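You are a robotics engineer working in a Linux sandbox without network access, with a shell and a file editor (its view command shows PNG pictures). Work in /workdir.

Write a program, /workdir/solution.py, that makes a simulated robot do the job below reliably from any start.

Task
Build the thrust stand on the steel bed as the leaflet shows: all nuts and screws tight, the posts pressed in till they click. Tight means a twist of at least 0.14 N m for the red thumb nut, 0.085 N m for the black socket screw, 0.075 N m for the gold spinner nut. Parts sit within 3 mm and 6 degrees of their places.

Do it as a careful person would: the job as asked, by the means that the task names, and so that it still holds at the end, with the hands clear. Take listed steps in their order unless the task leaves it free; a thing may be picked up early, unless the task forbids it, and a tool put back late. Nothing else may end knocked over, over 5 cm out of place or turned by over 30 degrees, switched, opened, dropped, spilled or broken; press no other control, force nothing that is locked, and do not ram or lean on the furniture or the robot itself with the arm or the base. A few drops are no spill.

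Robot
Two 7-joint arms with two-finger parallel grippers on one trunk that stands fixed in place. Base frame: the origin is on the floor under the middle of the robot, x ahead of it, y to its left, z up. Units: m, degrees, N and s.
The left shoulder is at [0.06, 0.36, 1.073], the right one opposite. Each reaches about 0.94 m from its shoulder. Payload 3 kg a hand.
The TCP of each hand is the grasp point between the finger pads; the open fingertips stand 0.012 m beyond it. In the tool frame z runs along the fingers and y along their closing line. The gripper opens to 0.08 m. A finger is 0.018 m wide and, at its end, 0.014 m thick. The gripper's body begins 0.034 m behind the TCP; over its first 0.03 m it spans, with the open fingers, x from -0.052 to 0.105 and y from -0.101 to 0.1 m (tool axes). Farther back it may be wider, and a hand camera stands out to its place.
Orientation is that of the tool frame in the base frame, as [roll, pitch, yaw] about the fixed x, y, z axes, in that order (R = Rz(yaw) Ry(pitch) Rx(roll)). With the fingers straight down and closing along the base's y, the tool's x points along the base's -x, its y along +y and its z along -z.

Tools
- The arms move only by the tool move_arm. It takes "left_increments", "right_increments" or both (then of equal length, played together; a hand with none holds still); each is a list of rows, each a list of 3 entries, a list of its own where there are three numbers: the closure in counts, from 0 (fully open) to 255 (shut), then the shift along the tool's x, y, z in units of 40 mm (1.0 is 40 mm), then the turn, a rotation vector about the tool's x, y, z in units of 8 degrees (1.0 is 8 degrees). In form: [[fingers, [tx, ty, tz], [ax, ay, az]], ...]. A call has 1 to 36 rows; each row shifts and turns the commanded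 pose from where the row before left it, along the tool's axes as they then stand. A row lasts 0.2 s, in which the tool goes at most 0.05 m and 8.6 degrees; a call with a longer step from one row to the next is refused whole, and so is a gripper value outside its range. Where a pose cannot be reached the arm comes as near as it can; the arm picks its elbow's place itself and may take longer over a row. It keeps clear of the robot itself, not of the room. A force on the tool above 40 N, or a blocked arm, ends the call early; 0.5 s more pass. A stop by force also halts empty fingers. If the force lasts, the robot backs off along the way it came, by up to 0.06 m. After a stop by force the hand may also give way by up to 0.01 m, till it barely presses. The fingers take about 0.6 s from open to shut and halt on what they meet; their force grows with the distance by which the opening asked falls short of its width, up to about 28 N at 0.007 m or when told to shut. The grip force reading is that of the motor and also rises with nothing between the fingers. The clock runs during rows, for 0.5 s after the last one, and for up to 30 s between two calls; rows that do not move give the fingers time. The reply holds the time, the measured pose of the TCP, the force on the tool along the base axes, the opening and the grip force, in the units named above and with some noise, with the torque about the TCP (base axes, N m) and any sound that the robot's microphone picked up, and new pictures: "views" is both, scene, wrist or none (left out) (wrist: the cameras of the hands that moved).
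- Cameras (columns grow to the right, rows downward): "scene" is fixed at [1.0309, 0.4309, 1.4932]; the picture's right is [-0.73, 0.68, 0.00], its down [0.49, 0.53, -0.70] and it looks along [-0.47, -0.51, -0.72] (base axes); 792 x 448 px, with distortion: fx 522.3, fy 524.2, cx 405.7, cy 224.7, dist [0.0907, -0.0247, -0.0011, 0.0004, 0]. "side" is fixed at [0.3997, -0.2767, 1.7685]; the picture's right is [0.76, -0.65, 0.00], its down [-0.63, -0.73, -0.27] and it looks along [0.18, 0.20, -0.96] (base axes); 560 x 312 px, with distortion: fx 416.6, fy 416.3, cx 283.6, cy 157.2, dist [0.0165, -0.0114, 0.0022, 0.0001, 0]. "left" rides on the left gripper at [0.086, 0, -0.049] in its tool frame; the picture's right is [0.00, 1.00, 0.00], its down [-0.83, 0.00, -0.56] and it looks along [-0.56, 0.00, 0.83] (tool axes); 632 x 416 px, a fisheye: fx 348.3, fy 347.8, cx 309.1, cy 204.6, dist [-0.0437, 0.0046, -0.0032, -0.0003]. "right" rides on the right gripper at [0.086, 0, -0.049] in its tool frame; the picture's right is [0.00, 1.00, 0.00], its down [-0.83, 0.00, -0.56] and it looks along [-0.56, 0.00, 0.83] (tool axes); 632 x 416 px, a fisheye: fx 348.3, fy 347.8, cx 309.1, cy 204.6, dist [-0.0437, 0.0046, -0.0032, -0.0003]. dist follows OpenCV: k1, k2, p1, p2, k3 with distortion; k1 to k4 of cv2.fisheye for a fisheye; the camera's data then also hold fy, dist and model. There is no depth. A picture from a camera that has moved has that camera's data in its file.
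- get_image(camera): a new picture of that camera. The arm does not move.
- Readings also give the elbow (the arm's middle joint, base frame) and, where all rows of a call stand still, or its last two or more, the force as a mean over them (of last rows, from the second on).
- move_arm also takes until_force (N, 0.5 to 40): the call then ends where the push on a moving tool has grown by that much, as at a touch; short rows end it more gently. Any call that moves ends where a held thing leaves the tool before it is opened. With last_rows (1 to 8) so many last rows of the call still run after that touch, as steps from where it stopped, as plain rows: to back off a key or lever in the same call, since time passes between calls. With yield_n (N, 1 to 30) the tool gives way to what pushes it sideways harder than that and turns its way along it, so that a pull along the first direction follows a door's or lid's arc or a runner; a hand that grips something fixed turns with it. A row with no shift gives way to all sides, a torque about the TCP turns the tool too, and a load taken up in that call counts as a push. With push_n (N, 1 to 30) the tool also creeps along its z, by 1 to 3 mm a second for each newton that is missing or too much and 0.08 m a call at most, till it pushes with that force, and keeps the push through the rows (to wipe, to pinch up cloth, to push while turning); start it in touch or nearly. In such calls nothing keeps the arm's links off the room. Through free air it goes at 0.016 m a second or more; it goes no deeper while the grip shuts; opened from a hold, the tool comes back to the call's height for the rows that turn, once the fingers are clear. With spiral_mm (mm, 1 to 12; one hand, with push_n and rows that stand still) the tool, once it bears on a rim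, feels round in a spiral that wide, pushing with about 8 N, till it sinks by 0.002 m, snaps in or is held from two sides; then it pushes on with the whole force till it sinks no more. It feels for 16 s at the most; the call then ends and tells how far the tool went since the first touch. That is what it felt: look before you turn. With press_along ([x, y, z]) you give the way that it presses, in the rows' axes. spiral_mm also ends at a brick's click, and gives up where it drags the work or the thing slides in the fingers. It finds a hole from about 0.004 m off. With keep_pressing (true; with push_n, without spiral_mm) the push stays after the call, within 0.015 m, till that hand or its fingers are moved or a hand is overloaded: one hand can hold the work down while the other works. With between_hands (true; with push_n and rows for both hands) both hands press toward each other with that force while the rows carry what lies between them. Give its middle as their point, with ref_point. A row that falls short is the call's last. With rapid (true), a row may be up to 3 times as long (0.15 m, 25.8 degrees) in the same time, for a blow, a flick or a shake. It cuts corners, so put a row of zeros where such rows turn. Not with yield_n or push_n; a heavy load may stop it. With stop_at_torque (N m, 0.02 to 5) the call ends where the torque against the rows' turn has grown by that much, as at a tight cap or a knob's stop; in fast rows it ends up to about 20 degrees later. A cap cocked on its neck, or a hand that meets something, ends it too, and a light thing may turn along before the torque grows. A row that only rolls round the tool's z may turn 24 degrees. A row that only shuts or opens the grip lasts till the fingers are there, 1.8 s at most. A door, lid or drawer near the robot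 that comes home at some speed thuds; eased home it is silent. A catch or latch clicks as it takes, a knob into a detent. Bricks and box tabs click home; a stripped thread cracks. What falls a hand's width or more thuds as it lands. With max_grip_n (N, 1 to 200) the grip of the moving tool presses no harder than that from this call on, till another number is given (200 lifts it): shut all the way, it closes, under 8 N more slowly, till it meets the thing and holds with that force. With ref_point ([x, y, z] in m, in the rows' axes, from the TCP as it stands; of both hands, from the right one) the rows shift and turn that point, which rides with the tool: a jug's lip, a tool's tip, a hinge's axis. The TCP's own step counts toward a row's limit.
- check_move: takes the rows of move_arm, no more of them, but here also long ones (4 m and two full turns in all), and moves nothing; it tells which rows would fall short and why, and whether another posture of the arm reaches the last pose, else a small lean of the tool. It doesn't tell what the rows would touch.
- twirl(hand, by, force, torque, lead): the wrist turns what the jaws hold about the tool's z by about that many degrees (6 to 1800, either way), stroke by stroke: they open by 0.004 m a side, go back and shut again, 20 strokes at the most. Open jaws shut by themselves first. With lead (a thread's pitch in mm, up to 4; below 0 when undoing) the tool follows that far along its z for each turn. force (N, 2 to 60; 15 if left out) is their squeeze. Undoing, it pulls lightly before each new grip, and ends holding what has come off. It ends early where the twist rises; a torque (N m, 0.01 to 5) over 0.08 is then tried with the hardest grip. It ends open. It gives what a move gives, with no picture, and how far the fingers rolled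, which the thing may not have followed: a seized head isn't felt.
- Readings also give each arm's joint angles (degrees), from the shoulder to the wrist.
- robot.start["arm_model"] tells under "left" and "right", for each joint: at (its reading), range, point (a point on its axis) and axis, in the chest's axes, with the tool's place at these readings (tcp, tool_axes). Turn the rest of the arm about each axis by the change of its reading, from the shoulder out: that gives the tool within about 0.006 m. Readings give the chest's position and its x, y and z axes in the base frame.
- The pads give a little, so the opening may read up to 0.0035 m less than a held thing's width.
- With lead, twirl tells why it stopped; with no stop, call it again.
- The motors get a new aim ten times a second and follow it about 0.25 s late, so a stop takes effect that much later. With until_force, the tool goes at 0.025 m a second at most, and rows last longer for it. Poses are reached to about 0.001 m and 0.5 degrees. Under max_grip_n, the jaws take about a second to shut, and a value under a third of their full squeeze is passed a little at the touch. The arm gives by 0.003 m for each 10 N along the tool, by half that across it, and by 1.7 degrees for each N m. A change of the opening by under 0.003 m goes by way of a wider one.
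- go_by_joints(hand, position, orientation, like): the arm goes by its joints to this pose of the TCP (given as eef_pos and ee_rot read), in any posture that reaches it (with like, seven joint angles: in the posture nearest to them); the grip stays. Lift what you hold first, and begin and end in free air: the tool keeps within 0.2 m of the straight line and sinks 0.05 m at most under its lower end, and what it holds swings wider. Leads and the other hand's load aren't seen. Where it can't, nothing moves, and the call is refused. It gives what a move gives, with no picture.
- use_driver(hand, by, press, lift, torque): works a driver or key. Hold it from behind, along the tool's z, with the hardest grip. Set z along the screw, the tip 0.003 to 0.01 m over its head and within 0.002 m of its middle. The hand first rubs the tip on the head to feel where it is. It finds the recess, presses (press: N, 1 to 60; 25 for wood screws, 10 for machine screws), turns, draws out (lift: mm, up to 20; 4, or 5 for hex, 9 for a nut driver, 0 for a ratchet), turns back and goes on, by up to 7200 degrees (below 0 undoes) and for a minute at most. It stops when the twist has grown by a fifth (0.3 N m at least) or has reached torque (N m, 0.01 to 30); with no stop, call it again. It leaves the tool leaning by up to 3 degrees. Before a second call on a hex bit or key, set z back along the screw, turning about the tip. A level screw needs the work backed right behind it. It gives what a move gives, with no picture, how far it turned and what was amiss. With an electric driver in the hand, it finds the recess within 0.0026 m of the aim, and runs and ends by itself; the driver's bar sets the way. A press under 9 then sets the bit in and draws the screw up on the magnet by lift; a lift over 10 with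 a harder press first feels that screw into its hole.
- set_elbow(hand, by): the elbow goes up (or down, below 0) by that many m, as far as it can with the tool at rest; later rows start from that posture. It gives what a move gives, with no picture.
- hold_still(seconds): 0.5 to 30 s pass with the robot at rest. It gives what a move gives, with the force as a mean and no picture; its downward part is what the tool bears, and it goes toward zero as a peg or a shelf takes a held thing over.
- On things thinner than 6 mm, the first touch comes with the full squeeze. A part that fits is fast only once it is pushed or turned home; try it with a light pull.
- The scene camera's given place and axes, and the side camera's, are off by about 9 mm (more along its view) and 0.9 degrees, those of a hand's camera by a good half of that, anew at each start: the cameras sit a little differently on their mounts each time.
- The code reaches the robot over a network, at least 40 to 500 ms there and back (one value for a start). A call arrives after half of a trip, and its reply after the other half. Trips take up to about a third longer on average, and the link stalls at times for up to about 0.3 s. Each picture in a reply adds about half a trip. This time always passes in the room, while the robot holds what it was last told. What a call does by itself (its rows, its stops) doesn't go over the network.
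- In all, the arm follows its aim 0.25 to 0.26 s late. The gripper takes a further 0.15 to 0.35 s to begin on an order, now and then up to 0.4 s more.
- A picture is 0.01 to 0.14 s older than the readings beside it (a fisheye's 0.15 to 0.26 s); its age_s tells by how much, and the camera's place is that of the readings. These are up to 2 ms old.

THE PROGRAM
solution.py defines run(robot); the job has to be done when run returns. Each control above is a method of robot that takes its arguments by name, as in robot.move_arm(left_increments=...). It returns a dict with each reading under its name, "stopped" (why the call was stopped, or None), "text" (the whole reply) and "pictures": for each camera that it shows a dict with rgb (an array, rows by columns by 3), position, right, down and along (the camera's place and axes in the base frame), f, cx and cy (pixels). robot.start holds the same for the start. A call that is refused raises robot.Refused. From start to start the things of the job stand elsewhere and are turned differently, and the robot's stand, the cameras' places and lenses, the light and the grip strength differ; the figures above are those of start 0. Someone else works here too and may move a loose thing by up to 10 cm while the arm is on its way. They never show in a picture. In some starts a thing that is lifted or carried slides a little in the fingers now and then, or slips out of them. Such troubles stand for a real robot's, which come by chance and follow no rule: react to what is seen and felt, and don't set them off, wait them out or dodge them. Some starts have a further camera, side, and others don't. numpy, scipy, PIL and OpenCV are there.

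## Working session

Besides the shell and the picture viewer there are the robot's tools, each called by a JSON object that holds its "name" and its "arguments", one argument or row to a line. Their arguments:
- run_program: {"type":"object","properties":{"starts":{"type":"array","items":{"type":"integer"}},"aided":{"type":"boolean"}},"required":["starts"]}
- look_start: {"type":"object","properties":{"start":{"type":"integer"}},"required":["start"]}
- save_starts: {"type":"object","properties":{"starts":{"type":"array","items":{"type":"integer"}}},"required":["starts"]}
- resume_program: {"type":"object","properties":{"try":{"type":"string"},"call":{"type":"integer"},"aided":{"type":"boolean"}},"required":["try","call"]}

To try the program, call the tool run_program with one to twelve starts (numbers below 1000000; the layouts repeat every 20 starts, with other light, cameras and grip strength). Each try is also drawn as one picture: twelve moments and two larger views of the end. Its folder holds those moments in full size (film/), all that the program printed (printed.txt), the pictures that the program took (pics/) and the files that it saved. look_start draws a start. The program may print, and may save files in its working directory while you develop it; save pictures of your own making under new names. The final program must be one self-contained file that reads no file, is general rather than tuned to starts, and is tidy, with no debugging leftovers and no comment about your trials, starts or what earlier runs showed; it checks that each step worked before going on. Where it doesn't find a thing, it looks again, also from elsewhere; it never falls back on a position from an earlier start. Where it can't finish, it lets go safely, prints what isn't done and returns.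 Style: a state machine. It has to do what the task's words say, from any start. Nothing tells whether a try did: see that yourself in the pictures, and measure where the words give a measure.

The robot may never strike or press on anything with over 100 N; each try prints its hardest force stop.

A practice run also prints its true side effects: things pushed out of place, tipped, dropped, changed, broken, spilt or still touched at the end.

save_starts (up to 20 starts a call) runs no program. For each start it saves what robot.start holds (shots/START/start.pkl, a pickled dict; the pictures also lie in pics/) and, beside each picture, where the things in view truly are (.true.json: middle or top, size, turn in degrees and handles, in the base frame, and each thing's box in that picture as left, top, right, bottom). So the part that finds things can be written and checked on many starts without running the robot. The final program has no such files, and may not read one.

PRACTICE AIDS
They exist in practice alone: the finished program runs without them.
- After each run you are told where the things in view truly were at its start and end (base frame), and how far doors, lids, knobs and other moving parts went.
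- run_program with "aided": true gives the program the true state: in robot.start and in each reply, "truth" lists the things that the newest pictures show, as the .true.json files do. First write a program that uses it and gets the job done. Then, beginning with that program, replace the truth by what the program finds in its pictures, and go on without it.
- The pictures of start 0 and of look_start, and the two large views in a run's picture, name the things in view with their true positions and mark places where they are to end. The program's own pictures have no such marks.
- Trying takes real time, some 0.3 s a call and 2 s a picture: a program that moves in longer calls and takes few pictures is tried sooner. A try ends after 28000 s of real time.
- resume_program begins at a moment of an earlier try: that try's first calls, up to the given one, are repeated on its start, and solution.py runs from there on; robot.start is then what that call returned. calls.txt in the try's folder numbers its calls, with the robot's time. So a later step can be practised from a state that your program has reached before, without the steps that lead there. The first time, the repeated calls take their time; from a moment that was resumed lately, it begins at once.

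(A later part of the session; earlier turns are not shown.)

```bash
cd /workdir/dev; cat p7_job.py
```

```text
# --------------------------------------------------------------------------
# The job, as the leaflet shows it
# --------------------------------------------------------------------------

@dataclass(eq=False)
class Step:
    """One part and its place. Lengths are in millimetres."""
    part: str
    base: str
    place: tuple          # in the frame of the base
    entry: float          # height over the place at which the part meets its guide
    loose: float = 0.0    # height at which it is let go, before it is fastened
    lean: float = 0.0     # degrees by which it is set leaning
    lead: float = 0.0     # pitch of a nut that the fingers turn
    torque: float = 0.0   # twist that tightens it, with a margin
    push: float = 0.0     # force that presses it home

    @property
    def perches(self):
        """Whether the part would fall off if it were let go before its first turns."""
        return self.entry - self.loose < 2

    @property
    def thread(self):
        """Degrees by which a nut turns from loose to tight."""
        return 360 * self.loose / self.lead


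DRIVER_HOME = Step("driver", "driver stand", (0, 0, 4), 40)
DRIVER_ASIDE = Step("driver", "driver stand", (-92, 0, 3), 11, lean=4)
LEAFLET_STEPS = (
    Step("spacer", "bed", (np.mean(STUDS), 0, 0), 46),
    Step("load cell", "bed", (0, 0, 12), 34),
    *(Step("thumb nut", "bed", (x, 0, 34), 12, loose=6.5, lead=1.0, torque=0.2) for x in STUDS),
    Step("motor", "load cell", (0, 0, 14), 8),
    *(Step("screw", "load cell", (x, 0, 16), 12, loose=5, torque=0.13) for x in sorted(SCREW_HOLES)),
    DRIVER_HOME,
    Step("propeller", "load cell", (0, 0, 48), 14),
    Step("spinner nut", "load cell", (0, 0, 57), 5.5, loose=4.5, lead=0.8, torque=0.12),
    *(Step("post", "bed", (x, y, -8), 8, loose=1.7, push=20) for x, y in GUARD_SPOTS),
    Step("guard ring", "bed", (0, 0, 55.5), 12, loose=4.5),
)
*POST_STEPS, RING_STEP = GUARD_STEPS = LEAFLET_STEPS[-4:]
SCREW_STEPS = [step for step in LEAFLET_STEPS if step.part == "screw"]
LOOSE_PARTS = ("guard ring", "load cell", "motor", "spacer", "propeller", "thumb nut", "spinner nut", "screw")
PEG_HEIGHT = 13 * MM
SPARE_HOLE_LEAN = 11

FIRST_LOOKS = ((0.5, -0.25), (0.5, 0.0), (0.6, -0.2), (0.5, -0.4))
PARKING = {"left": pointing_down((0.30, 0.62, 1.15)), "right": pointing_down((0.48, -0.34, 1.12))}
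SURVEY_LOOKS = ((-0.1, -0.22, -25), (-0.1, 0.0, -25), (-0.1, 0.24, -25),
                (0.1, 0.24, -10), (0.1, 0.0, -10), (0.1, -0.22, -10))
CALIBRATION_LOOKS = ((0.2, -90, 0), (0.15, -90, -25), (0.2, 0, 15), (0.2, 0, -30),
                     (0.15, 90, -25), (0.2, 90, 0), (0.18, 170, -15))
MOUNT_DOUBT = spread(5, 5, 7, 0.6, 0.6, 0.6)
MOST_SETBACKS = 12


def hover_height(kind, pose, tool):
    """How far over a tool pose the fingers are well clear of the thing between them."""
    return max(70 * MM, apply(pose, kind.shape.corners)[:, 2].max() - tool[2, 3] + 40 * MM)


def hover_pose(thing, grasp):
    tool = thing.pose @ inverse(grasp.approach)
    return raised(tool, hover_height(thing.kind, thing.pose, tool))


class State(enum.Enum):
    PREPARE = enum.auto()
    SURVEY = enum.auto()
    NEXT_STEP = enum.auto()
    LOCATE = enum.auto()
    GRIP = enum.auto()
    STAGE = enum.auto()
    DRIVE = enum.auto()
    CARRY = enum.auto()
    SET_IN = enum.auto()
    CHECK = enum.auto()
    TWIRL = enum.auto()
    PRESS = enum.auto()
    RECOVER = enum.auto()
    INSPECT = enum.auto()
    GIVE_UP = enum.auto()
    DONE = enum.auto()


class Builder:
    """The state machine. Each state is the method of its name and returns the next state."""

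    def __init__(self, robot):
        self.right, self.left = Hand(robot, "right"), Hand(robot, "left")
        self.hand = self.right
        self.bench = Bench()
        self.first_view = None
        self.surveyed = False
        self.step = self.thing = self.goal = None
        self.agenda = list(LEAFLET_STEPS)
        self.seated = {}       # step -> the thing that sits at its place
        self.fastened = set()
        self.done = set()
        self.turned = 0.0      # degrees by which the present nut has been turned on
        self.setbacks = 0

    def run(self):
        state = State.PREPARE
        while state is not State.DONE:
            try:
                state = getattr(self, state.name.lower())()
            except Trouble as trouble:
                print(f"Setback: {trouble}.")
                if isinstance(trouble, Dropped):
                    self.lose(self.hand.load, self.hand.pose @ self.hand.hold)
                    self.hand.load = None
                self.setbacks += 1
                state = State.RECOVER
            if self.setbacks > MOST_SETBACKS and state is not State.DONE:
                state = State.GIVE_UP

    # ---- Looking -----------------------------------------------------------

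    def look_at(self, target, reach, yaw=0.0, tilt=0.0, earlier=()):
        """A list with one view of the point, or with none if the hand can't get there."""
        tool = plan_view(self.bench, self.right, np.array(target), reach, yaw, tilt, earlier)
        if tool is None:
            return []
        self.right.ask_opening(FULL_OPENING)
        travel(self.bench, self.right, tool)
        return [self.right.look()]

    def look_from_sides(self, target, reach, yaws=None):
        """Views of a point from some sides; unless told, from the hand's own and one across it."""
        own, views = wrap(yaw_of(self.right.aim) - 180), []
        for yaw in yaws or (own, own - math.copysign(90, own - 30)):
            views += self.look_at(target, reach, yaw, 0 if views else -10, views)
        return views

    def look_round(self, yaw=0.0):
        middle = self.bench.named("bed")[0].centre
        return [view for x, y, tilt in SURVEY_LOOKS
                for view in self.look_at((middle[0] + x, middle[1] + y, self.bench.height), 0.3, yaw, tilt)]

    def find_loose_parts(self, views):
        """Gives a pose to each loose part that has none yet and shows in the views."""
        bench = self.bench
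        for name in LOOSE_PARTS:
            missing = [thing for thing in bench.named(name) if thing.pose is None]
            support = PEG_HEIGHT * (name == "propeller")
            fits = bench.detect(KINDS[name], views, bench.area(), support, count=6 * len(missing)) if missing else []
            for thing in missing:
                score, pose = best_of([fit for fit in fits if bench.overlap(thing.kind.shape, fit[1]) < 2 * MM])
                thing.pose = pose if score > SURE_MERIT else None

    def calibrate(self, views, reaches, marks_only=False):
        """Fits the camera's mount and the bed together; what else is known moves with the bed."""
        bed = self.bench.named("bed")[0]
        pose = refine(BED, bed.pose, views, bed.pose, spread(10, 10, 5, yaw=2), self.bench.blockers(bed),
                      reaches, marks_only, MOUNT_DOUBT)
        correction = pose @ inverse(bed.pose)
        for thing in self.bench.known():
            thing.pose = correction @ thing.pose
        self.bench.height = pose[2, 3] - 10 * MM

    def track(self, views):
        """Keeps the places of the bed and the holders under the hand up to date."""
        hand = self.hand
        held = [(hand.load.kind.shape, hand.pose @ hand.hold)] if hand.load else []
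        for base in self.bench.known():
            below = np.hypot(*(base.centre - hand.pose[:3, 3])[:2]) < base.kind.shape.radius
            if views and below and base.kind.name in ("bed", "rack", "driver stand"):
                self.bench.track(base, views, held)

    def measure(self, thing):
        """Takes the place of a part on which others are to sit."""
        views = self.look_from_sides(apply(thing.pose, (0, 0, 0.02)), 0.15)
        self.track(views)
        shape, blockers = thing.kind.shape, self.bench.blockers(thing)
        level = flat(*thing.pose[:2, 3], self.bench.height + 22 * MM, yaw_of(thing.pose))
        score, pose = settle_on(thing.kind, level, views, blockers, 3) if views else (0, None)
        if score < LEAST_MERIT:
            raise Trouble(f"the {thing.kind.name} can't be seen in its place")
        thing.pose = refine(shape, pose, views, pose, spread(0.5, 0.5, yaw=0.3), blockers, (1.5, 1, 1), True)

    def holders(self, kind):
        """Poses in which a thing of a kind would stand in a holder or sit on its guide."""
        poses = []
        if kind.name == "post":
            poses += [rack.pose @ shift(x * MM, 0, 6 * MM) for rack in self.bench.named("rack") for x in RACK_HOLES]
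        if kind.name == "driver":
            poses += [seat for yaw in (0, -20, 20) for seat in self.seats(DRIVER_HOME, yaw)] + self.seats(DRIVER_ASIDE)
        elif self.step and self.step.part == kind.name:
            poses += [raised(self.place(self.step), height * MM) for height in np.arange(0, self.step.entry + 5, 5)]
        taken = [thing.pose for thing in self.bench.known() if thing.kind is kind]
        return [pose for pose in poses if all(distance(pose, other) > 8 * MM for other in taken)]

    def fit_in_holder(self, kind, pose, views, skip=None):
        lean = min(8.0, 0.4 / kind.shape.radius)
        yaw = lean * (kind.period > 0)
        return fit_within(kind.shape, pose, views, self.bench.blockers(skip), kind.shape.centre * (1, 1, 0),
                          spread(0, 0, 3, lean / 2, lean / 2, yaw), spread(0.6, 0.6, 2, lean / 2, lean / 2, yaw))

    def candidates(self, kind, views, area, guesses=()):
        """(merit, pose) pairs for the ways in which a thing may lie in an area, best first:
        in a holder, flat on something or, failing that, propped against something."""
        bench, shape = self.bench, kind.shape
        fits = [self.fit_in_holder(kind, pose, nearest_views(pose[:3, 3] + shape.centre, views) or views)
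                for pose in self.holders(kind) if common_area(area, area_round(pose[:3, 3], 5 * MM))]
        supports = [(0.0, common_area(area, bench.area()))]
        for name, height in (("bed", 10 * MM), ("propeller stand", PEG_HEIGHT), ("load cell", 44 * MM)):
            for below in bench.named(name):
                if below.pose is not None and (name != "load cell" or below in self.seated.values()):
                    corners = apply(below.pose, below.kind.shape.corners)
                    supports.append((height, common_area(area, zip(corners.min(0), corners.max(0)))))
        for falls, count in ((kind.rests, 4), (kind.propped_rests, 1)):
            found = [fit for (height, part), fall in itertools.product(supports, falls) if part
                     for fit in bench.detect(kind, views, part, height, fall, count)]
            likeliest = [pose for _, pose in sorted(found, key=lambda fit: -fit[0])[:4]]
            fits += found + [bench.fit_propped(kind, pose, views) for pose in likeliest + list(guesses)]
            if best_of(fits)[0] > SURE_MERIT:
                break
        return sorted(fits, key=lambda fit: -fit[0])

    def examine(self, thing, pose):
        """Looks closely at a spot where the thing may be; gives its pose there, or None."""
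        middle = apply(pose, thing.kind.shape.centre)
        yaws = [yaw + 25 * (int(self.setbacks) % 3) for yaw in (-95, 25, 145)]
        thing.pose = pose
        try:
            views = self.look_from_sides(middle, 0.13 + 0.7 * thing.kind.shape.radius, yaws)
        finally:
            thing.pose = None
        score, pose = best_of(self.candidates(thing.kind, views, area_round(middle, 20 * MM), [pose]) if views else [])
        return pose if score > SURE_MERIT - 0.015 * self.setbacks else None

    def likely_poses(self, thing):
        """Where a lost thing may be: where it was left, near there, or anywhere on the bench."""
        bench, shape = self.bench, thing.kind.shape

        def likeliest(views, area):
            middles = []
            for score, pose in self.candidates(thing.kind, views, area) if views else ():
                middle = apply(pose, shape.centre)
                if score > LEAST_MERIT / 2 and len(middles) < 3:
                    if all(np.linalg.norm(middle - other) > 20 * MM for other in middles):
                        middles.append(middle)
                        yield pose

        if thing.last_pose is not None:
            if apply(thing.last_pose, shape.corners)[:, 2].min() < bench.height + 15 * MM:
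                yield thing.last_pose
            spot = (*apply(thing.last_pose, shape.centre)[:2], bench.height + 20 * MM)
            yield from likeliest(self.look_from_sides(spot, 0.27), area_round(spot, 0.13))
        yield from likeliest(self.look_round(yaw=(0, 45, -45)[int(self.setbacks) % 3]), bench.area())

    def look_again_at(self, thing):
        """Brings the pose of a thing under the hand up to date, unless other things hide it."""
        views, shape = [self.hand.look()], thing.kind.shape
        self.track(views)
        blockers = self.bench.blockers(thing)
        if share_in_sight(shape, thing.pose, views, blockers) < 0.3:
            return
        if shape.height > 50 * MM and lean_of(thing.pose) < 20:
            score, pose = self.fit_in_holder(thing.kind, thing.pose, views, thing)
        else:
            score, pose = settle_on(thing.kind, thing.pose, views, blockers, 4)
        if score < (LEAST_MERIT if self.setbacks else SURE_MERIT):
            self.lose(thing)
            raise Trouble(f"the {thing.kind.name} is no longer where it was")
        thing.pose = pose

    def look_at_load(self):
        """Brings the pose of the held thing up to date; tells how far it has shifted."""
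        hand, shape = self.hand, self.hand.load.kind.shape
        view = hand.look()
        score, pose = fit_in_fingers(shape, hand.pose @ hand.hold, view, hand.grasp.contact)
        before = hand.hold
        if score > LEAST_MERIT:
            hand.hold = inverse(hand.pose) @ pose
        self.track([view])
        return np.linalg.norm(apply(hand.hold, shape.corners) - apply(before, shape.corners), axis=1).max()

    # ---- Places ------------------------------------------------------------

    def place(self, step):
        return self.bench.named(step.base)[0].pose @ shift(*(np.array(step.place) * MM))

    def seats(self, step, yaw=0.0):
        """The ways in which a part that has been set in may have come to rest."""
        place = self.place(step) @ turn("z", yaw)
        if step.lead:
            return [raised(place, height * MM) for height in np.arange(0, step.entry + 1, 5)]
        if step.lean:
            return [place] + [place @ turn("z", side) @ turn("y", SPARE_HOLE_LEAN) @ turn("z", -side)
                              for side in range(0, 360, 30)]
        return [raised(place, step.loose / 3 * MM)]

    def open_steps(self):
        """The present step, and those that may take its turn as they need a part of the same kind."""
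        step = self.step
        return [step] + [other for other in self.agenda if other.part == step.part != "driver"
< truncated lines 303-490 >
            if score > SURE_MERIT:
                self.bench.add("bed", pose)
                self.bench.find_mat(views)
                return State.SURVEY
        raise Trouble("the steel bed is not in sight")

    def survey(self):
        """Finds everything on the bench, and how the hand's camera sits."""
        bench = self.bench
        bench.unseen_height = KINDS["driver"].shape.height + 15 * MM
        views = [self.first_view] + self.look_round()
        self.calibrate(views, (12, 10, 8, 6, 4, 3, 2, 1.5, 1))
        bench.find_mat(views)
        for name in ("leaflet", "driver stand", "rack"):
            score, pose = best_of(bench.detect(KINDS[name], views, bench.mat, count=8))
            if score < LEAST_MERIT:
                raise Trouble(f"the {name} is not in sight")
            bench.add(name, pose)
        bench.add("driver", bench.named("driver stand")[0].pose @ shift(z=4 * MM))
        for pose in self.holders(KINDS["post"]):
            bench.add("post", pose)
        bench.unseen_height = MOTOR.height
        bed = bench.named("bed")[0]
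        close = [view for look in CALIBRATION_LOOKS for view in self.look_at(bed.pose[:3, 3], *look)]
        self.calibrate(views + close, (24, 20, 16, 12, 10, 8, 6, 4, 3, 2, 1.5, 1))
        self.calibrate(views + close, (2, 1.5, 1, 1), marks_only=True)
        if len(close) < 3 or merit(BED, bed.pose, close, bench.blockers(bed)) < SURE_MERIT:
            raise Trouble("the views of the bed do not agree")
        bench.find_mat(views)
        for step in LEAFLET_STEPS:
            if step.part in LOOSE_PARTS:
                bench.add(step.part)
        self.find_loose_parts(views)
        for yaw in (60, -60):
            if len(bench.known()) < len(bench.things):
                self.find_loose_parts(self.look_round(yaw))
        for propeller in (thing for thing in bench.named("propeller") if thing.pose is not None):
            score, pose = best_of(bench.detect(KINDS["propeller stand"], views, area_round(propeller.centre, 0.04)))
            bench.add("propeller stand", pose if score > LEAST_MERIT / 2 else None)
        bench.unseen_height = 0.0
        self.surveyed = True
        return State.NEXT_STEP

    def next_step(self):
        waiting = [step for step in self.agenda if step not in self.done]
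        if not waiting:
            return State.INSPECT
        step = waiting[0]
        if step is not self.step:
            if step.part == "motor":
                self.measure(self.bench.named(step.base)[0])
            if not self.seated.keys() & POST_STEPS:
                self.right.clicks = self.left.clicks = 0
            self.step, self.setbacks, self.bench.snags = step, 0, []
        if step in self.seated:
            self.thing = self.seated[step]
            return State.CHECK
        spare = [thing for thing in self.bench.named(step.part) if thing not in self.seated.values()]
        if self.thing not in spare:
            self.thing = min(spare, key=lambda thing: thing.pose is None)
        return State.LOCATE if self.thing.pose is None else State.GRIP

    def locate(self):
        """Searches for the present part: where it was last, then all over the bench."""
        thing, bench = self.thing, self.bench
        bench.unseen_height = thing.kind.shape.height + 5 * MM
        try:
            found = (self.examine(thing, guess) for guess in self.likely_poses(thing))
            pose = next((pose for pose in found if pose is not None), None)
        finally:
            bench.unseen_height = 0.0
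        if pose is None:
            self.setbacks += 2
            raise Trouble(f"the {thing.kind.name} can't be found")
        thing.pose = pose
        return self.after_seating(pose) if self.is_in(pose) else State.NEXT_STEP

    def grip(self):
        """Looks at the part once more from just above, and picks it up."""
        hand, thing = self.hand, self.thing
        for looks in itertools.count():
            grasp = plan_grasp(self.bench, hand, thing, self.goals(), ROUGH, self.step.perches)
            if grasp is None:
                return State.STAGE
            hover = hover_pose(thing, grasp)
            stays = distance(hand.aim, hover) < 8 * MM and angle_between(hand.aim, hover) < 30
            hand.ask_opening(grasp.opening)
            travel(self.bench, hand, hover)
            if looks > (0 if stays else 2):
                break
            self.look_again_at(thing)
        self.pick_up(grasp)
        self.look_at_load()
        return State.DRIVE if self.step is DRIVER_HOME else State.CARRY

    def stage(self):
        """Moves a part that can't go straight to its place to a free spot, and turns it toward upright."""
        thing = self.thing
        for hand in (self.right, self.left):
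            grasp = plan_grasp(self.bench, hand, thing, set_downs(self.bench, (self.right, hand), thing))
            if grasp is not None:
                break
            if self.driver_is_in_the_way():
                self.plan_driver_detour()
                return State.NEXT_STEP
        else:
            self.lose(thing)
            self.setbacks += 2
            raise Trouble(f"no hand can get at the {self.step.part}")
        self.setbacks += 1
        if hand is self.left:
            self.park(self.right)
        self.hand = hand
        hand.ask_opening(grasp.opening)
        travel(self.bench, hand, hover_pose(thing, grasp))
        self.pick_up(grasp)
        if hand is self.right:
            self.look_at_load()
        self.put_aside()
        return State.RECOVER

    def drive(self):
        """Tightens the next loose screw with the driver that the hand holds."""
        hand = self.hand
        step = next((step for step in SCREW_STEPS if step not in self.fastened), None)
        if step not in self.seated or lean_of(hand.hold) < 170:
            return State.CARRY

        def head():
            return apply(self.place(step), (0, 0, SCREW.height))

        def over_head(yaw):
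            return pointing_down(head() + (step.loose + 4.5) * MM * UP, yaw) @ shift(*-hand.hold[:3, 3])

        yaws = range(0, 360, 15)
        index = easiest(self.bench, hand, [over_head(yaw) for yaw in yaws], hand.opening)
        if index is None:
            raise Trouble("the driver can't be brought over the screw")
        travel(self.bench, hand, raised(over_head(yaws[index]), 30 * MM))
        self.look_at_load()
        if lean_of(hand.hold) < 177.5:
            self.setbacks += 1
            return State.CARRY
        start, tip = over_head(yaws[index]), hand.hold[:3, 3]
        if not self.come_down_to(start):
            raise Trouble("the driver's tip met something over the screw")
        hand.home_in(start, tip)
        stopped = self.turn_screw(step, tip)
        if not stopped:
            hand.lower(20 * MM)
        depth = head()[2] - apply(hand.pose, tip)[2]
        hand.rise(40 * MM)
        if stopped and depth > 1.5 * MM:
            self.seated[step].pose = self.place(step)
            self.fastened.add(step)
            return State.DRIVE
        if depth > 4 * MM and not self.is_threaded(step):
            self.lose(self.seated[step])
            self.done.discard(step)
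            raise Trouble("the screw is no longer in its hole")
        raise Trouble("the screw is not tight yet")

    def carry(self):
        """Takes the part to above its place and sees how it sits in the fingers."""
        for _ in range(3):
            goal = self.carry_over(self.goals(), (self.step.entry - self.step.loose + 35) * MM)
            if goal is None:
                break
            self.take_turn(min(self.open_steps(), key=lambda step: distance(self.place(step), goal)))
            self.goal = inverse(self.place(self.step)) @ goal
            if self.look_at_load() < 4 * MM:
                if self.holds_end_on() or not self.step.perches:
                    return State.SET_IN
                break
        self.put_aside()
        raise Trouble(f"the {self.step.part} has to be gripped anew")

    def set_in(self):
        """Lowers the part on to its guide, feels it in and lets go."""
        hand, step, centre = self.hand, self.step, self.thing.kind.shape.centre
        goal, guided = self.place(step) @ self.goal, (step.entry - step.loose) * MM
        tool = goal @ inverse(hand.hold)
        start = raised(tool, guided + 3 * MM)

        def height():
            return (apply(hand.pose @ hand.hold, centre) - apply(goal, centre))[2]

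        foot, over = apply(hand.hold, centre * (1, 1, 0)), raised(tool, hand.aim[2, 3] - tool[2, 3])
        hand.follow([over])
        hand.home_in(over, foot)
        if hand.lower(hand.pose[2, 3] - start[2, 3]) and height() > guided + 5 * MM:
            raise self.snag(tool, f"the {step.part} touched something too early")
        hand.home_in(start, foot)
        self.feel_in(height, guided)
        if height() > 2.5 * MM:
            self.look_at_load()
            if height() > max(2.5 * MM, 0.4 * guided):
                if self.setbacks % 4 == 3 and step.part != "driver":
                    hand.rise(guided + 10 * MM)
                    self.put_aside()
                raise self.snag(tool, f"the {step.part} did not go in")
        self.thing.pose, self.seated[step], self.turned = goal, self.thing, 0.0
        if step.perches:
            hand.load = None
            self.turn_nut()
        hand.let_go(hand.grasp.opening)
        hand.rise(60 * MM)
        return State.CHECK

    def check(self):
        """Sees that the part sits at its place. A screw hardly shows on the
        black mount; it has been felt to go in, and the driver will feel it again."""
        step, thing = self.step, self.thing
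        over_it = np.hypot(*(self.hand.pose[:2, 3] - thing.centre[:2])) < thing.kind.shape.radius + 10 * MM
        for from_here in (True, False)[not over_it:]:
            views = [self.hand.look()] if from_here else self.look_from_sides(thing.centre, 0.13 + thing.kind.shape.radius)
            self.track(views)
            if step in SCREW_STEPS:
                return self.after_seating(thing.pose)
            seats = self.seats(step, yaw_of(inverse(self.place(step)) @ thing.pose))
            score, pose = best_of([self.fit_in_holder(thing.kind, seat, views, thing) for seat in seats if views])
            if score > SURE_MERIT - 0.08 and self.is_in(pose):
                return self.after_seating(pose)
        if self.is_threaded(step):
            self.setbacks += 1
            return self.after_seating(thing.pose)
        self.lose(thing)
        raise Trouble(f"the {step.part} is not seen at its place")

    def twirl(self):
        """Grips the nut anew and turns it on; one that has bound too high up is first backed off."""
        hand, step, nut = self.hand, self.step, self.thing
        place = self.place(step)
        spot = (*place[:2, 3], max(nut.pose[2, 3], place[2, 3]) + 15.5 * MM)
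        opening = nut.kind.grips[0][0] + 12 * MM
        tools = [pointing_down(spot, yaw) for yaw in range(0, 360, 15)]
        index = easiest(self.bench, hand, tools, opening, skip=nut)
        if index is None:
            raise Trouble(f"the fingers can't get round the {step.part}")
        hand.ask_opening(opening)
        travel(self.bench, hand, raised(tools[index], 50 * MM))
        if not self.come_down_to(tools[index]):
            raise Trouble(f"the fingers met something on their way to the {step.part}")
        if step in self.fastened:
            self.fastened.remove(step)
            self.turned += hand.twirl(-300, step.lead, 2 * step.torque)
            self.setbacks += 2
        self.turn_nut()
        hand.set_opening(opening)
        hand.rise(50 * MM)
        return State.CHECK

    def press(self):
        """Presses on one post after the other with the shut fingers, through the
        ring if that is on, till all have clicked and the present part is down."""
        hand, thing = self.hand, self.thing
        is_down = self.sits(self.step, thing.pose, 2.5)
        top = POST.height + 4 * MM * (RING_STEP in self.seated)
        hand.ask_opening(0)
        for step in (step for step in reversed(POST_STEPS) if step in self.seated):
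            spot = apply(self.place(step), (0, 0, top)) + FINGERTIP_BEYOND * UP
            tools = [pointing_down(spot + 6 * MM * UP, yaw) for yaw in range(0, 360, 30)]
            index = easiest(self.bench, hand, raised(np.array(tools), 12 * MM * (not is_down)), 0)
            if index is None:
                raise Trouble("the fingers can't get at a post")
            travel(self.bench, hand, raised(tools[index], 25 * MM))
            self.come_down_to(raised(tools[index], -3 * MM))
            hand.push_down(min(28, 15 + 2 * self.setbacks), ARM_SPLAY)
            hand.rise(30 * MM)
            if is_down and self.posts_are_fast():
                break
        self.setbacks += 1
        self.look_at(thing.centre, 0.13 + thing.kind.shape.radius, wrap(yaw_of(hand.aim) - 180))
        return State.CHECK

    def recover(self):
        """Gets the hands clear and takes the job up again."""
        hand = self.hand
        if hand.pose[2, 3] < self.bench.height + 0.2:
            hand.rise(50 * MM)
        if hand is self.left:
            if hand.load:
                self.put_aside()
            self.park(hand)
            self.hand = self.right
        if not self.surveyed:
            return State.PREPARE
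        if self.hand.load:
            return State.DRIVE if self.step is DRIVER_HOME else State.CARRY
        return State.NEXT_STEP

    def inspect(self):
        """Takes a last look at the finished stand and clears the hand away."""
        views = self.look_from_sides(self.place(RING_STEP)[:3, 3], 0.22)
        self.track(views)
        faults = []
        for step, thing in self.seated.items():
            if step.part in ("propeller", "guard ring") and views:
                _, pose = self.fit_in_holder(thing.kind, thing.pose, views, thing)
                if not self.sits(step, pose, 3):
                    faults.append(f"the {step.part} is not quite at its place")
        self.park(self.right)
        if not self.posts_are_fast():
            faults.append("a post was not heard to click")
        print("Not done: " + "; ".join(faults) + "." if faults else "The thrust stand is built.")
        return State.DONE

    def give_up(self):
        """Lets go safely and tells what is not done."""
        for action in (self.put_aside,) * bool(self.hand.load) + (lambda: self.park(self.hand),):
            try:
                action()
            except Trouble as trouble:
                print(f"Setback: {trouble}.")
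        undone = [step.part for step in LEAFLET_STEPS
                  if step not in self.done or (step in SCREW_STEPS and step not in self.fastened)]
        print("Not done: " + ", ".join(undone) + ".")
        return State.DONE


def run(robot):
    Builder(robot).run()
```

```bash
cd /workdir/dev; sed -n 298,495p p7_job.py
```

```text
    def open_steps(self):
        """The present step, and those that may take its turn as they need a part of the same kind."""
        step = self.step
        return [step] + [other for other in self.agenda if other.part == step.part != "driver"
                         and other is not step and other not in self.seated]

    def goals(self):
        """The poses in which the present part may be set in, however it is held, and their costs."""
        period = self.thing.kind.period
        yaws = np.arange(0, 360, period if period > 60 else 7.5)
        options = list(itertools.product(enumerate(self.open_steps()), yaws))
        poses = np.array([raised(self.place(step), step.loose * MM) @ turn("x", step.lean) @ turn("z", yaw)
                          for (_, step), yaw in options])
        costs = np.array([6.0 * rank + 10 * (step.part == "driver" and yaw != 0) for (rank, step), yaw in options])
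        return lambda holds: (poses, costs)

    def take_turn(self, step):
        """Makes a step the present one, ahead of that which was."""
        first, second = self.agenda.index(self.step), self.agenda.index(step)
        self.agenda[first], self.agenda[second] = step, self.step
        self.step = step

    def sits(self, step, pose, height_mm):
        """Whether a pose is at the step's place, or no more than so high over it."""
        relative, kind = inverse(self.place(step)) @ pose, KINDS[step.part]
        turned = abs(wrap(yaw_of(relative), kind.period)) if kind.period > 60 else 0.0
        heights = apply(relative, kind.shape.corners)[:, 2] - kind.shape.corners[:, 2]
        return (np.hypot(*relative[:2, 3]) < 2.5 * MM and turned < 5 and lean_of(relative) < 10 + 2 * step.lean
                and -5 * MM < heights.mean() < height_mm * MM and heights.max() < (height_mm + 2) * MM)

    def is_in(self, pose):
        """Whether the present part is far enough in to be fastened, or to stay."""
        step = self.step
        return self.sits(step, pose, step.entry + 1.5 if step.lead or step in GUARD_STEPS else step.loose + 2.5)

    def posts_are_fast(self):
        """Whether as many clicks hold as there are posts in the bed."""
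        return self.right.clicks + self.left.clicks >= sum(step in self.seated for step in POST_STEPS)

    def is_threaded(self, step):
        """Whether a nut or screw was last known to be some way along its thread."""
        return step.torque and self.sits(step, self.seated[step].pose, step.loose - 1.5)

    def driver_is_in_the_way(self):
        driver = self.bench.named("driver")[0]
        return (self.thing is not driver and driver.pose is not None and self.sits(DRIVER_HOME, driver.pose, 5)
                and distance(driver.pose, self.thing.pose) < 0.14)

    def plan_driver_detour(self):
        """Has the driver wait in a spare hole of its stand till the present step is done."""
        self.agenda.insert(self.agenda.index(self.step), replace(DRIVER_ASIDE))
        if DRIVER_HOME in self.done:
            self.done.remove(DRIVER_HOME)
            self.agenda.remove(DRIVER_HOME)
            self.agenda.insert(self.agenda.index(self.step) + 1, DRIVER_HOME)

    # ---- Handling ----------------------------------------------------------

    def lose(self, thing, last_pose=None):
        thing.pose, thing.last_pose = None, thing.pose if last_pose is None else last_pose
        self.seated = {step: other for step, other in self.seated.items() if other is not thing}

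    def snag(self, tool, what):
        """A trouble that makes later plans shun this pose of the tool."""
        self.bench.snags.append(tool)
        return Trouble(what)

    def park(self, hand):
        travel(self.bench, hand, PARKING[hand.side])

    def come_down_to(self, tool):
        """Brings the open fingers down round something, from above it."""
        hand = self.hand
        touched = hand.lower(hand.aim[2, 3] - tool[2, 3] - 25 * MM)
        if not touched:
            hand.home_in(raised(tool, 25 * MM))
            touched = hand.lower(hand.pose[2, 3] - tool[2, 3])
        return not touched or hand.pose[2, 3] - tool[2, 3] < 1.5 * MM

    def pick_up(self, grasp):
        """Grips the present part from above and lifts it."""
        hand, thing = self.hand, self.thing
        tool = thing.pose @ inverse(grasp.approach)
        self.lose(thing)
        if not self.come_down_to(tool):
            raise self.snag(tool, f"the fingers met something on their way to the {thing.kind.name}")
        hand.set_opening(0)
        if not -4.5 * MM < hand.opening - grasp.width < 3 * MM or hand.opening < 2 * MM:
            hand.set_opening(grasp.opening)
            raise self.snag(tool, f"the fingers did not get the {thing.kind.name}")
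        x, _, z = apply(inverse(hand.pose) @ tool, grasp.contact) - grasp.contact
        hand.load, hand.grasp, hand.hold = thing, grasp, shift(x, 0, z) @ grasp.hold
        if not hand.pull_up(45 * MM):
            hand.let_go(grasp.opening)
            raise self.snag(tool, f"the {thing.kind.name} does not come free")

    def carry_over(self, goals, height):
        """Takes the load to above the best of its goals, and tells which that is."""
        hand = self.hand
        poses, costs = goals(hand.hold[None])
        poses, costs = poses.reshape(-1, 4, 4), costs.ravel()
        tools = poses @ inverse(hand.hold)
        index = easiest(self.bench, hand, tools, (hand.grasp.width, hand.grasp.opening), costs)
        if index is None:
            index = easiest(self.bench, hand, raised(tools, 4 * MM), hand.opening + 4 * MM, costs)
        if index is not None:
            travel(self.bench, hand, raised(tools[index], height))
            return poses[index]
        return None

    def put_aside(self):
        """Sets the load down on a free spot of the mat."""
        hand, thing = self.hand, self.hand.load
        goal = self.carry_over(set_downs(self.bench, (self.right, hand), thing), 50 * MM)
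        hand.lower(52 * MM if goal is not None else hand.pose[2, 3] - self.bench.height, stride=3 * MM)
        self.lose(thing, hand.pose @ hand.hold)
        hand.let_go(hand.grasp.opening)
        hand.rise(hover_height(thing.kind, thing.last_pose, hand.pose))

    def holds_end_on(self):
        """Whether the load's axis lies along the tool's, as it must to be turned."""
        return lean_of(self.hand.hold) > 177 and np.hypot(*self.hand.hold[:2, 3]) < 3 * MM

    def turn_nut(self):
        """Turns the nut between the fingers on, for as long as one call lasts.
        Fingers that slip round it are asked for less of a margin."""
        hand, step = self.hand, self.step
        slipping = self.turned > 1.4 * step.thread
        self.turned += hand.twirl(1800, step.lead, step.torque * (0.82 if slipping else 1))
        if "rose to the torque" in hand.stop:
            self.fastened.add(step)
        elif slipping or hand.stop:
            self.setbacks += 1.5

    def turn_screw(self, step, tip):
        """Drives the screw under the tip; tells whether the twist has stopped it."""
        hand = self.hand
        for _ in range(12):
            hand.work_driver(3600, step.torque)
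            if hand.stop or np.hypot(*apply(inverse(self.place(step)) @ hand.pose, tip)[:2]) > 3.5 * MM:
                break
            self.seated[step].pose = raised(self.place(step), step.loose / 2 * MM)
            upright = pointing_down(apply(hand.pose, tip), yaw_of(hand.pose) - 180) @ shift(*-tip)
            hand.follow([upright])
            hand.home_in(upright, tip)
        return "twist" in hand.stop

    def feel_in(self, height, guided):
        """Takes the load down its guide; height() tells how far it has yet to go."""
        hand, step = self.hand, self.step
        hand.lower(height() + 2 * MM, stride=2 * MM)
        if height() > max(guided - 2.5 * MM, 2 * MM):
            hand.push_down(step.push or 7, spiral_mm=min(6, 3 + self.setbacks))
        elif step.push:
            hand.push_down(step.push, ARM_SPLAY)
        before = guided - 0.5 * MM
        while 1.5 * MM < height() < before - 2 * MM:
            before = height()
            hand.push_down(step.push or 6)

    def after_seating(self, pose):
        """Notes that the present part sits at its place, and tells what it needs next."""
        step, thing = self.step, self.thing
        thing.pose, self.seated[step] = pose, thing
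        if step.lead:
            slack = 4.5 if self.turned > 0.6 * step.thread else 2
            if not (step in self.fastened and self.sits(step, pose, slack)):
                return State.TWIRL
        if step in GUARD_STEPS and self.setbacks < MOST_SETBACKS - 2:
            if not (self.posts_are_fast() and self.sits(step, pose, 2.5)):
                return State.PRESS
        if step.part == "driver":
            self.seated.pop(step)
            if step is DRIVER_HOME and not self.fastened.issuperset(SCREW_STEPS):
                return State.NEXT_STEP
        self.done.add(step)
        return State.NEXT_STEP

    # ---- The states --------------------------------------------------------

    def prepare(self):
        """Clears the left arm away and finds the bed."""
        self.bench = Bench()
        self.park(self.left)
        for x, y in FIRST_LOOKS:
            self.right.ask_opening(FULL_OPENING)
            travel(self.bench, self.right, pointing_down((x, y, 1.15), 0, -15) @ shift(*-CAMERA_ON_TOOL))
            self.first_view = self.right.look()
            views = [self.first_view]
            score, pose = best_of(self.bench.detect(KINDS["bed"], views, area_round((0.62, -0.2), 0.4, 0.55)))
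            if pose is not None:
                score, _ = fit_within(BED, pose, views, (), BED.centre, spread(4, 4, 16), spread(5, 5, 8, 1, 1, 1))
            if score > SURE_MERIT:
                self.bench.add("bed", pose)
                self.bench.find_mat(views)
                return State.SURVEY
        raise Trouble("the steel bed is not in sight")
```

```bash
cd /workdir/dev; cat p6_plan.py
```

```text
# --------------------------------------------------------------------------
# Planning: poses that are in reach and clear of everything, and ways to them
# --------------------------------------------------------------------------

PAD_MIDDLE = (0, 4)
PAD_SPOTS = (PAD_MIDDLE, (2.5, 4), (-2.5, 4), (0, 7), (5.5, 5), (-5.5, 5), (0, 9.5),
             (4, 8), (-4, 8), (6.5, 9.5), (-6.5, 9.5))
TILTS = np.arange(-90, 46, 5)
ROLLS = (5, -5, 10, -10)
SKEWS = (20, -20, 40, -40, 60, -60)
ROUGH = 100.0  # cost of a grasp that turns the thing on the bench
MOST_FALL = 8 * MM
LIFT_TO_SPARE = 0.09
SWIVELS = np.arange(-45, 46, 15)


@dataclass
class Grasp:
    approach: np.ndarray  # pose of the thing in the tool frame before the fingers shut
    hold: np.ndarray      # the same once the pads have lined it up
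    contact: np.ndarray   # where the pads touch it, in the tool frame
    width: float
    opening: float        # of the fingers before and after


def link_gaps(bench, hand, joints, skip=None):
    """How far each of the arm's links stays from the wall and the things, for rows of joint angles."""
    links = hand.arm.links(joints)
    return np.minimum(bench.wall_gap(links), bench.relief(skip).headroom(links, Relief.WIDE))


def strains(bench, hand, tools, openings, skip=None):
    """A cost for each tool pose, at which the fingers take the given openings:
    small with room to spare, infinite if it can't be taken."""
    _, firsts, copies = np.unique(tools.reshape(-1, 16).round(4) + 0.0, axis=0,
                                  return_index=True, return_inverse=True)
    tools, relief = tools[firsts], bench.relief(skip)
    costs = np.zeros(len(tools))
    for snag in bench.snags:
        apart = inverse(snag) @ tools
        costs += 5 * ((np.linalg.norm(apart[:, :3, 3], axis=1) < 12 * MM) & (apart.trace(0, 1, 2) > 3.9))

    def charge(chosen, room, least, ample, weight=1):
        costs[chosen] += np.where(room < least, np.inf, weight * ramp(room, ample, least))
        return np.flatnonzero(np.isfinite(costs))

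    alive = np.arange(len(tools))
    jaws = [fingers(opening) for opening in np.atleast_1d(openings)]
    for shapes, margin, least, cramps in ((jaws, Relief.TIGHT, 0.9 * MM, (2.5, 0.7)),
                                          ([HAND], Relief.FAIR, 4 * MM, (1.5,))):
        corners = apply_each(tools[alive], np.vstack([shape.corners for shape in shapes]))
        charge(alive, bench.wall_gap(corners), 1.5 * MM, 15 * MM, 3)
        alive = charge(alive, relief.headroom(corners, margin), least, 2 * least, 0)
        points = apply_each(tools[alive], np.vstack([shape.cloud for shape in shapes]))
        for wider, cramp in enumerate(cramps, margin + 1):
            costs[alive] += cramp * (relief.headroom(points, wider) < least)
        alive = charge(alive, relief.headroom(points, margin), least, 2 * least)
    for lift in (0, LIFT_TO_SPARE):
        if len(alive):
            joints, room = hand.arm.solve(raised(tools[alive], lift))
            costs[alive] += 0.05 * np.abs(joints[:, 6] - hand.joints[6])
            charge(alive, link_gaps(bench, hand, joints, skip).min(1), 4 * MM, 30 * MM, 2)
            alive = charge(alive, room, 3, 18)
    return costs[copies.ravel()]


def easiest(bench, hand, tools, openings, extra=0.0, skip=None):
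    """The index of the best of some tool poses, or None."""
    tools = np.asarray(tools)
    costs = strains(bench, hand, tools, openings, skip) + extra
    return int(costs.argmin()) if np.isfinite(costs.min()) else None


def grip_frames(thing, pairs):
    """The tool frames that close on a thing along the most level lines of a set of grips."""
    down = -thing.pose[:3, 2] if lean_of(thing.pose) < 20 else -UP
    lines = np.array([thing.pose[:3, :3] @ line for _, line in pairs])
    most_slope = min(0.62, np.abs(lines @ down).min() + 0.05)
    frames = []
    for (point, _), line in zip(pairs, lines):
        for side in (line, -line) if abs(line @ down) < most_slope else ():
            across = unit(np.cross(side, down))
            frames.append(shift(*apply(thing.pose, point)))
            frames[-1][:3, :3] = np.stack([across, side, np.cross(across, side)], 1)
    return np.array(frames)


def grasp_groups(thing):
    """Ways to grip a thing, the best first: (cost, width, frames on the thing, frames in which
    the fingers shut, tilt, spot on the pads, opening). Where the two frames differ, the pads
    turn the thing as they shut."""
    groups = []
    for rank, (width, pairs) in enumerate(thing.kind.grips):
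        frames = grip_frames(thing, pairs)
        if not len(frames):
            continue
        slopes = np.degrees(np.arctan(-frames[:, 2, 1] / frames[:, 2, 2]))
        stances = [(0, frames, 16), (2, frames, 8)]
        if np.abs(slopes).max() > 4:
            levelled = frames @ np.array([turn("x", slope) for slope in slopes])
            stances += [(2, levelled, 20), (4, levelled, 12)]
        if 8 * MM < width < 33 * MM:
            stances += [(2 + abs(roll), frames @ turn("x", roll), 8) for roll in ROLLS]
        if width < 33 * MM and len(frames) < 10:
            stances += [(ROUGH + abs(skew) / 5 + spare / 20, frames @ turn("z", skew), spare)
                        for skew in SKEWS for spare in (abs(skew) / 3 + 6, abs(skew) + 4)]
        for (misfit, shutting, spare), tilt, spot in itertools.product(stances, TILTS, PAD_SPOTS):
            cost = 3 * rank + misfit + abs(tilt) / 8 + math.dist(spot, PAD_MIDDLE) / 4
            contact = np.array([spot[0], 0, spot[1]]) * MM
            groups.append((cost, width, frames, shutting, tilt, contact, min(FULL_OPENING, width + spare * MM)))
    return sorted(groups, key=lambda group: group[0])


def plan_grasp(bench, hand, thing, goals, most_cost=np.inf, end_on=False):
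    """The best grasp that can be had both where the thing is and at one of its goals, or None.
    goals gives poses and their costs for an array of holds. With end_on, the thing's axis must
    come to lie along the tool's."""
    best_cost, best, probes, relief = most_cost, None, thing.kind.shape.probes, bench.relief()
    for cost, width, frames, shutting, tilt, contact, opening in grasp_groups(thing):
        if cost > best_cost - 0.5:
            break
        stance = turn("y", -tilt) @ shift(*-contact)
        tools, holds = shutting @ stance, inverse(frames @ stance) @ thing.pose
        usable = relief.headroom(apply_each(tools, fingers(opening).cloud), Relief.TIGHT) > 0.9 * MM
        usable &= relief.headroom(apply_each(tools, HAND.corners), Relief.FAIR) > 4 * MM
        if end_on:
            usable &= (holds[:, 2, 2] < -0.999) & (abs(contact[0]) < MM) & (shutting is frames)
        if not usable.any():
            continue
        tools, holds = tools[usable], holds[usable]
        poses, costs = goals(holds)
        placing = poses @ inverse(holds)[:, None]
        costs = cost + costs + np.maximum(0, np.degrees(np.arccos(-placing[..., 2, 2].clip(-1, 1))) - 45) / 5
        if costs.min() < best_cost:
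            costs += strains(bench, hand, tools, (width, opening), thing)[:, None]
        for index in np.flatnonzero(costs.min(1) < best_cost):
            held = apply(holds[index], probes)
            if HAND.depth(held).min() < 1.5 * MM or fingers(width + 3 * MM).depth(held).min() < 0:
                costs[index] = np.inf
        hopeful = costs < best_cost
        if hopeful.any():
            costs[hopeful] += strains(bench, hand, placing[hopeful], (width, opening), thing)
        if costs.min() < best_cost:
            best_cost, index = costs.min(), costs.min(1).argmin()
            best = Grasp(inverse(tools[index]) @ thing.pose, holds[index], contact, width, opening)
    return best


def free_spots(bench, hands, thing):
    """The middles of three wide free patches of the mat, other than the thing's own, that the hands reach well."""
    relief, radius = bench.relief(thing), thing.kind.shape.radius
    free = cv2.distanceTransform(np.uint8(relief.layers[0] < bench.height + MM), cv2.DIST_L2, 5) * relief.CELL
    (front, back), (right, left) = bench.mat
    inset = max(radius + 20 * MM, 60 * MM)
    spots = np.mgrid[front + inset:back - inset:0.01, right + 0.12:left - inset:0.01].reshape(2, -1).T
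    merits = np.minimum(free[tuple(relief.cells(spots).T)], inset + 50 * MM)
    for hand in set(hands):
        span = np.linalg.norm(spots - hand.arm.points[0, :2], axis=1)
        merits -= np.maximum(0, np.abs(span - 0.55) - 0.13) + 0.01 * np.abs(span - 0.55)
    chosen = [apply(thing.last_pose if thing.pose is None else thing.pose, thing.kind.shape.centre)[:2]]
    for apart in (30 * MM, 80 * MM, 80 * MM):
        merits[np.linalg.norm(spots - chosen[-1], axis=1) < apart] -= 1
        chosen.append(spots[merits.argmax()])
    return chosen[1:]


def set_downs(bench, hands, thing):
    """Goals at which a thing can be let go on the mat, so that it settles as near
    to upright as may be, and leaves the first of the hands room to grip it anew."""
    kind, relief = thing.kind, bench.relief(thing)
    tools = np.array([pointing_down((0, 0, 0), 0, tilt) for tilt in TILTS])
    lowest = np.minimum(apply_each(tools, fingers(0).corners)[..., 2].min(1) - 1.2 * MM,
                        apply_each(tools, HAND.corners)[..., 2].min(1) - 5 * MM)
    stands = np.array([flat(*spot, bench.height, yaw)
                       for spot in free_spots(bench, hands, thing) for yaw in range(0, 360, 30)])
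    next_grips = [pointing_down((0, 0, 20 * MM), yaw, tilt) for yaw in (0, 180) for tilt in (20, -45)]
    awkward = np.isinf(strains(bench, hands[0], (stands[:, None] @ next_grips).reshape(-1, 4, 4), 30 * MM, thing))
    awkward = awkward.reshape(len(stands), -1).sum(1)
    probes = kind.shape.probes[::len(kind.shape.probes) // 60 + 1]

    def goals(holds):
        poses = tools @ holds[:, None]
        bottoms = (poses[..., 2, :3] @ kind.shape.corners.T).min(-1) + poses[..., 2, 3]
        falls = np.maximum(0, bottoms - lowest)
        leans = kind.leans_from_rests(poses[..., 2, :3]) / list(kind.rests.values())
        costs = np.where(leans < 1, 30 * np.arange(len(kind.rests)) + 6 * leans, np.inf).min(-1)
        costs += np.where(falls < MOST_FALL, falls / MM, np.inf) + np.abs(TILTS) / 20
        poses[..., :2, 3] = -poses[..., :2, :3] @ kind.shape.centre
        poses[..., 2, 3] += falls - bottoms
        best = np.arange(len(holds))[:, None], costs.argsort(1)[:, :3]
        poses = (stands @ poses[best][:, :, None]).reshape(-1, 4, 4)
        crowded = relief.headroom(apply_each(poses, probes), Relief.WIDE) < -MM
        costs = np.where(crowded, np.inf, (costs[best][..., None] + awkward).ravel())
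        return poses.reshape(len(holds), -1, 4, 4), costs.reshape(len(holds), -1)

    return goals


def plan_view(bench, hand, target, reach, yaw, tilt, earlier=()):
    """A tool pose from which the camera sees a point, about as asked and not as in earlier views, or None."""
    options = list(itertools.product((1, 1.25, 1.6), range(-180, 180, 15), range(-30, 31, 10)))
    costs = np.array([8 * (farther - 1) + abs(aside) / 25 + abs(more) / 12 for farther, aside, more in options])
    tools = np.array([pointing_down(target, yaw + aside, tilt + more)
                      @ shift(*(-farther * reach * CAMERA_SIGHT - CAMERA_ON_TOOL))
                      for farther, aside, more in options])
    eyes = apply_each(tools, CAMERA_ON_TOOL[None])[:, 0]
    for shape, pose in bench.blockers():
        costs += 4 * shape.shades(apply(inverse(pose), eyes), apply(inverse(pose), target))
    for view in earlier:
        costs += 5 * (unit(eyes - target) @ unit(view.pose[:3, 3] - target) > math.cos(math.radians(20)))
    costs -= costs.min()
    for chosen in (costs < 2, costs < 5, costs < np.inf):
        index = easiest(bench, hand, tools[chosen], FULL_OPENING, costs[chosen])
        if index is not None:
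            return tools[chosen][index]
    return None


def plan_way(bench, hand, goal):
    """Poses that lead up and across, over everything in the way, to above a goal."""
    ends, _ = hand.arm.solve([hand.aim, goal])
    ends[0] = hand.joints + wrap(ends[0] - hand.joints, 2 * math.pi)
    count = math.ceil(max(np.degrees(np.abs(ends[1] - ends[0]).max()) / 7, distance(hand.aim, goal) / 0.03))
    tools, _, _ = hand.arm.forward(np.linspace(*ends, max(count, 1) + 1))
    tools[0], tools[-1] = hand.aim, goal
    asked = FULL_OPENING * (1 - hand.closure / SHUT)
    cloud = [HAND.cloud[::3], fingers(hand.opening).probes]
    cloud.append(apply(hand.hold, hand.load.kind.shape.probes) if hand.load else fingers(asked).probes)
    cloud = np.vstack(cloud)
    tools[:, 1, 3] += np.maximum(0, 15 * MM - bench.wall_gap(apply_each(tools, cloud)))
    points = apply_each(tools, cloud)
    room = np.minimum(bench.relief().headroom(points, Relief.WIDE) - (0.03 if hand.load else 0.02),
                      points[..., 2].min(1) - bench.height - 0.06)
    heights = np.pad(tools[:, 2, 3] - room, 1, "edge")
    heights = np.max([heights[:-2], heights[1:-1], heights[2:], np.linspace(*tools[[0, -1], 2, 3], len(tools))], 0)
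    tools[:, 2, 3] = np.minimum(np.maximum.accumulate(heights), np.maximum.accumulate(heights[::-1])[::-1])
    return [raised(hand.aim, tools[0, 2, 3] - hand.aim[2, 3]), *tools, raised(goal, tools[-1, 2, 3] - goal[2, 3])]


def plan_posture(bench, hand, way):
    """Joint angles to take at the start of a way so that the elbow stays clear
    and ends upright, or None if the present ones will do."""
    others, room = hand.arm.solve([way[0]] * len(SWIVELS), SWIVELS)
    passed = hand.arm.trace(np.vstack([hand.joints, others[room > 3]]), way)
    gaps = np.min([link_gaps(bench, hand, joints) for joints in passed], 0)
    costs = (3 * ramp(gaps, 45 * MM, 5 * MM).sum(1) + 2 * ramp(hand.arm.room(passed).min(0), 3, -15)
             + np.abs(np.degrees(passed[-1, :, 2])) / 30)
    costs[1:] += 1
    return passed[0, costs.argmin()] if costs.argmin() else None


def travel(bench, hand, goal):
    if distance(hand.aim, goal) < 8 * MM and angle_between(hand.aim, goal) < 4:
        hand.follow([goal])
        return
    way, stride = plan_way(bench, hand, goal), 0.02 if hand.load else 0.045
    off_wall = max(0, 40 * MM - bench.wall_gap(apply(way[0], HAND.corners)))
    free_air = shift(0, off_wall, 40 * MM) @ way[0]
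    posture = plan_posture(bench, hand, [free_air, *way, goal])
    if posture is not None:
        hand.follow([way[0], free_air], stride)
        hand.take_posture(free_air, posture)
        way = plan_way(bench, hand, goal)
    hand.follow(way, stride)
    if distance(hand.pose, way[-1]) > 6 * MM or angle_between(hand.pose, way[-1]) > 4:
        clear = bench.height + 0.26 + (hand.load.kind.shape.radius if hand.load else 0)
        above = raised(way[-1], max(0, clear - way[-1][2, 3]))
        hand.aim = hand.pose
        hand.rise(max(0, clear - hand.pose[2, 3]))
        hand.take_posture(above, hand.arm.solve([above])[0][0])
    if distance(hand.aim, goal) > 0.1 * MM:
        hand.follow([goal], stride)
```

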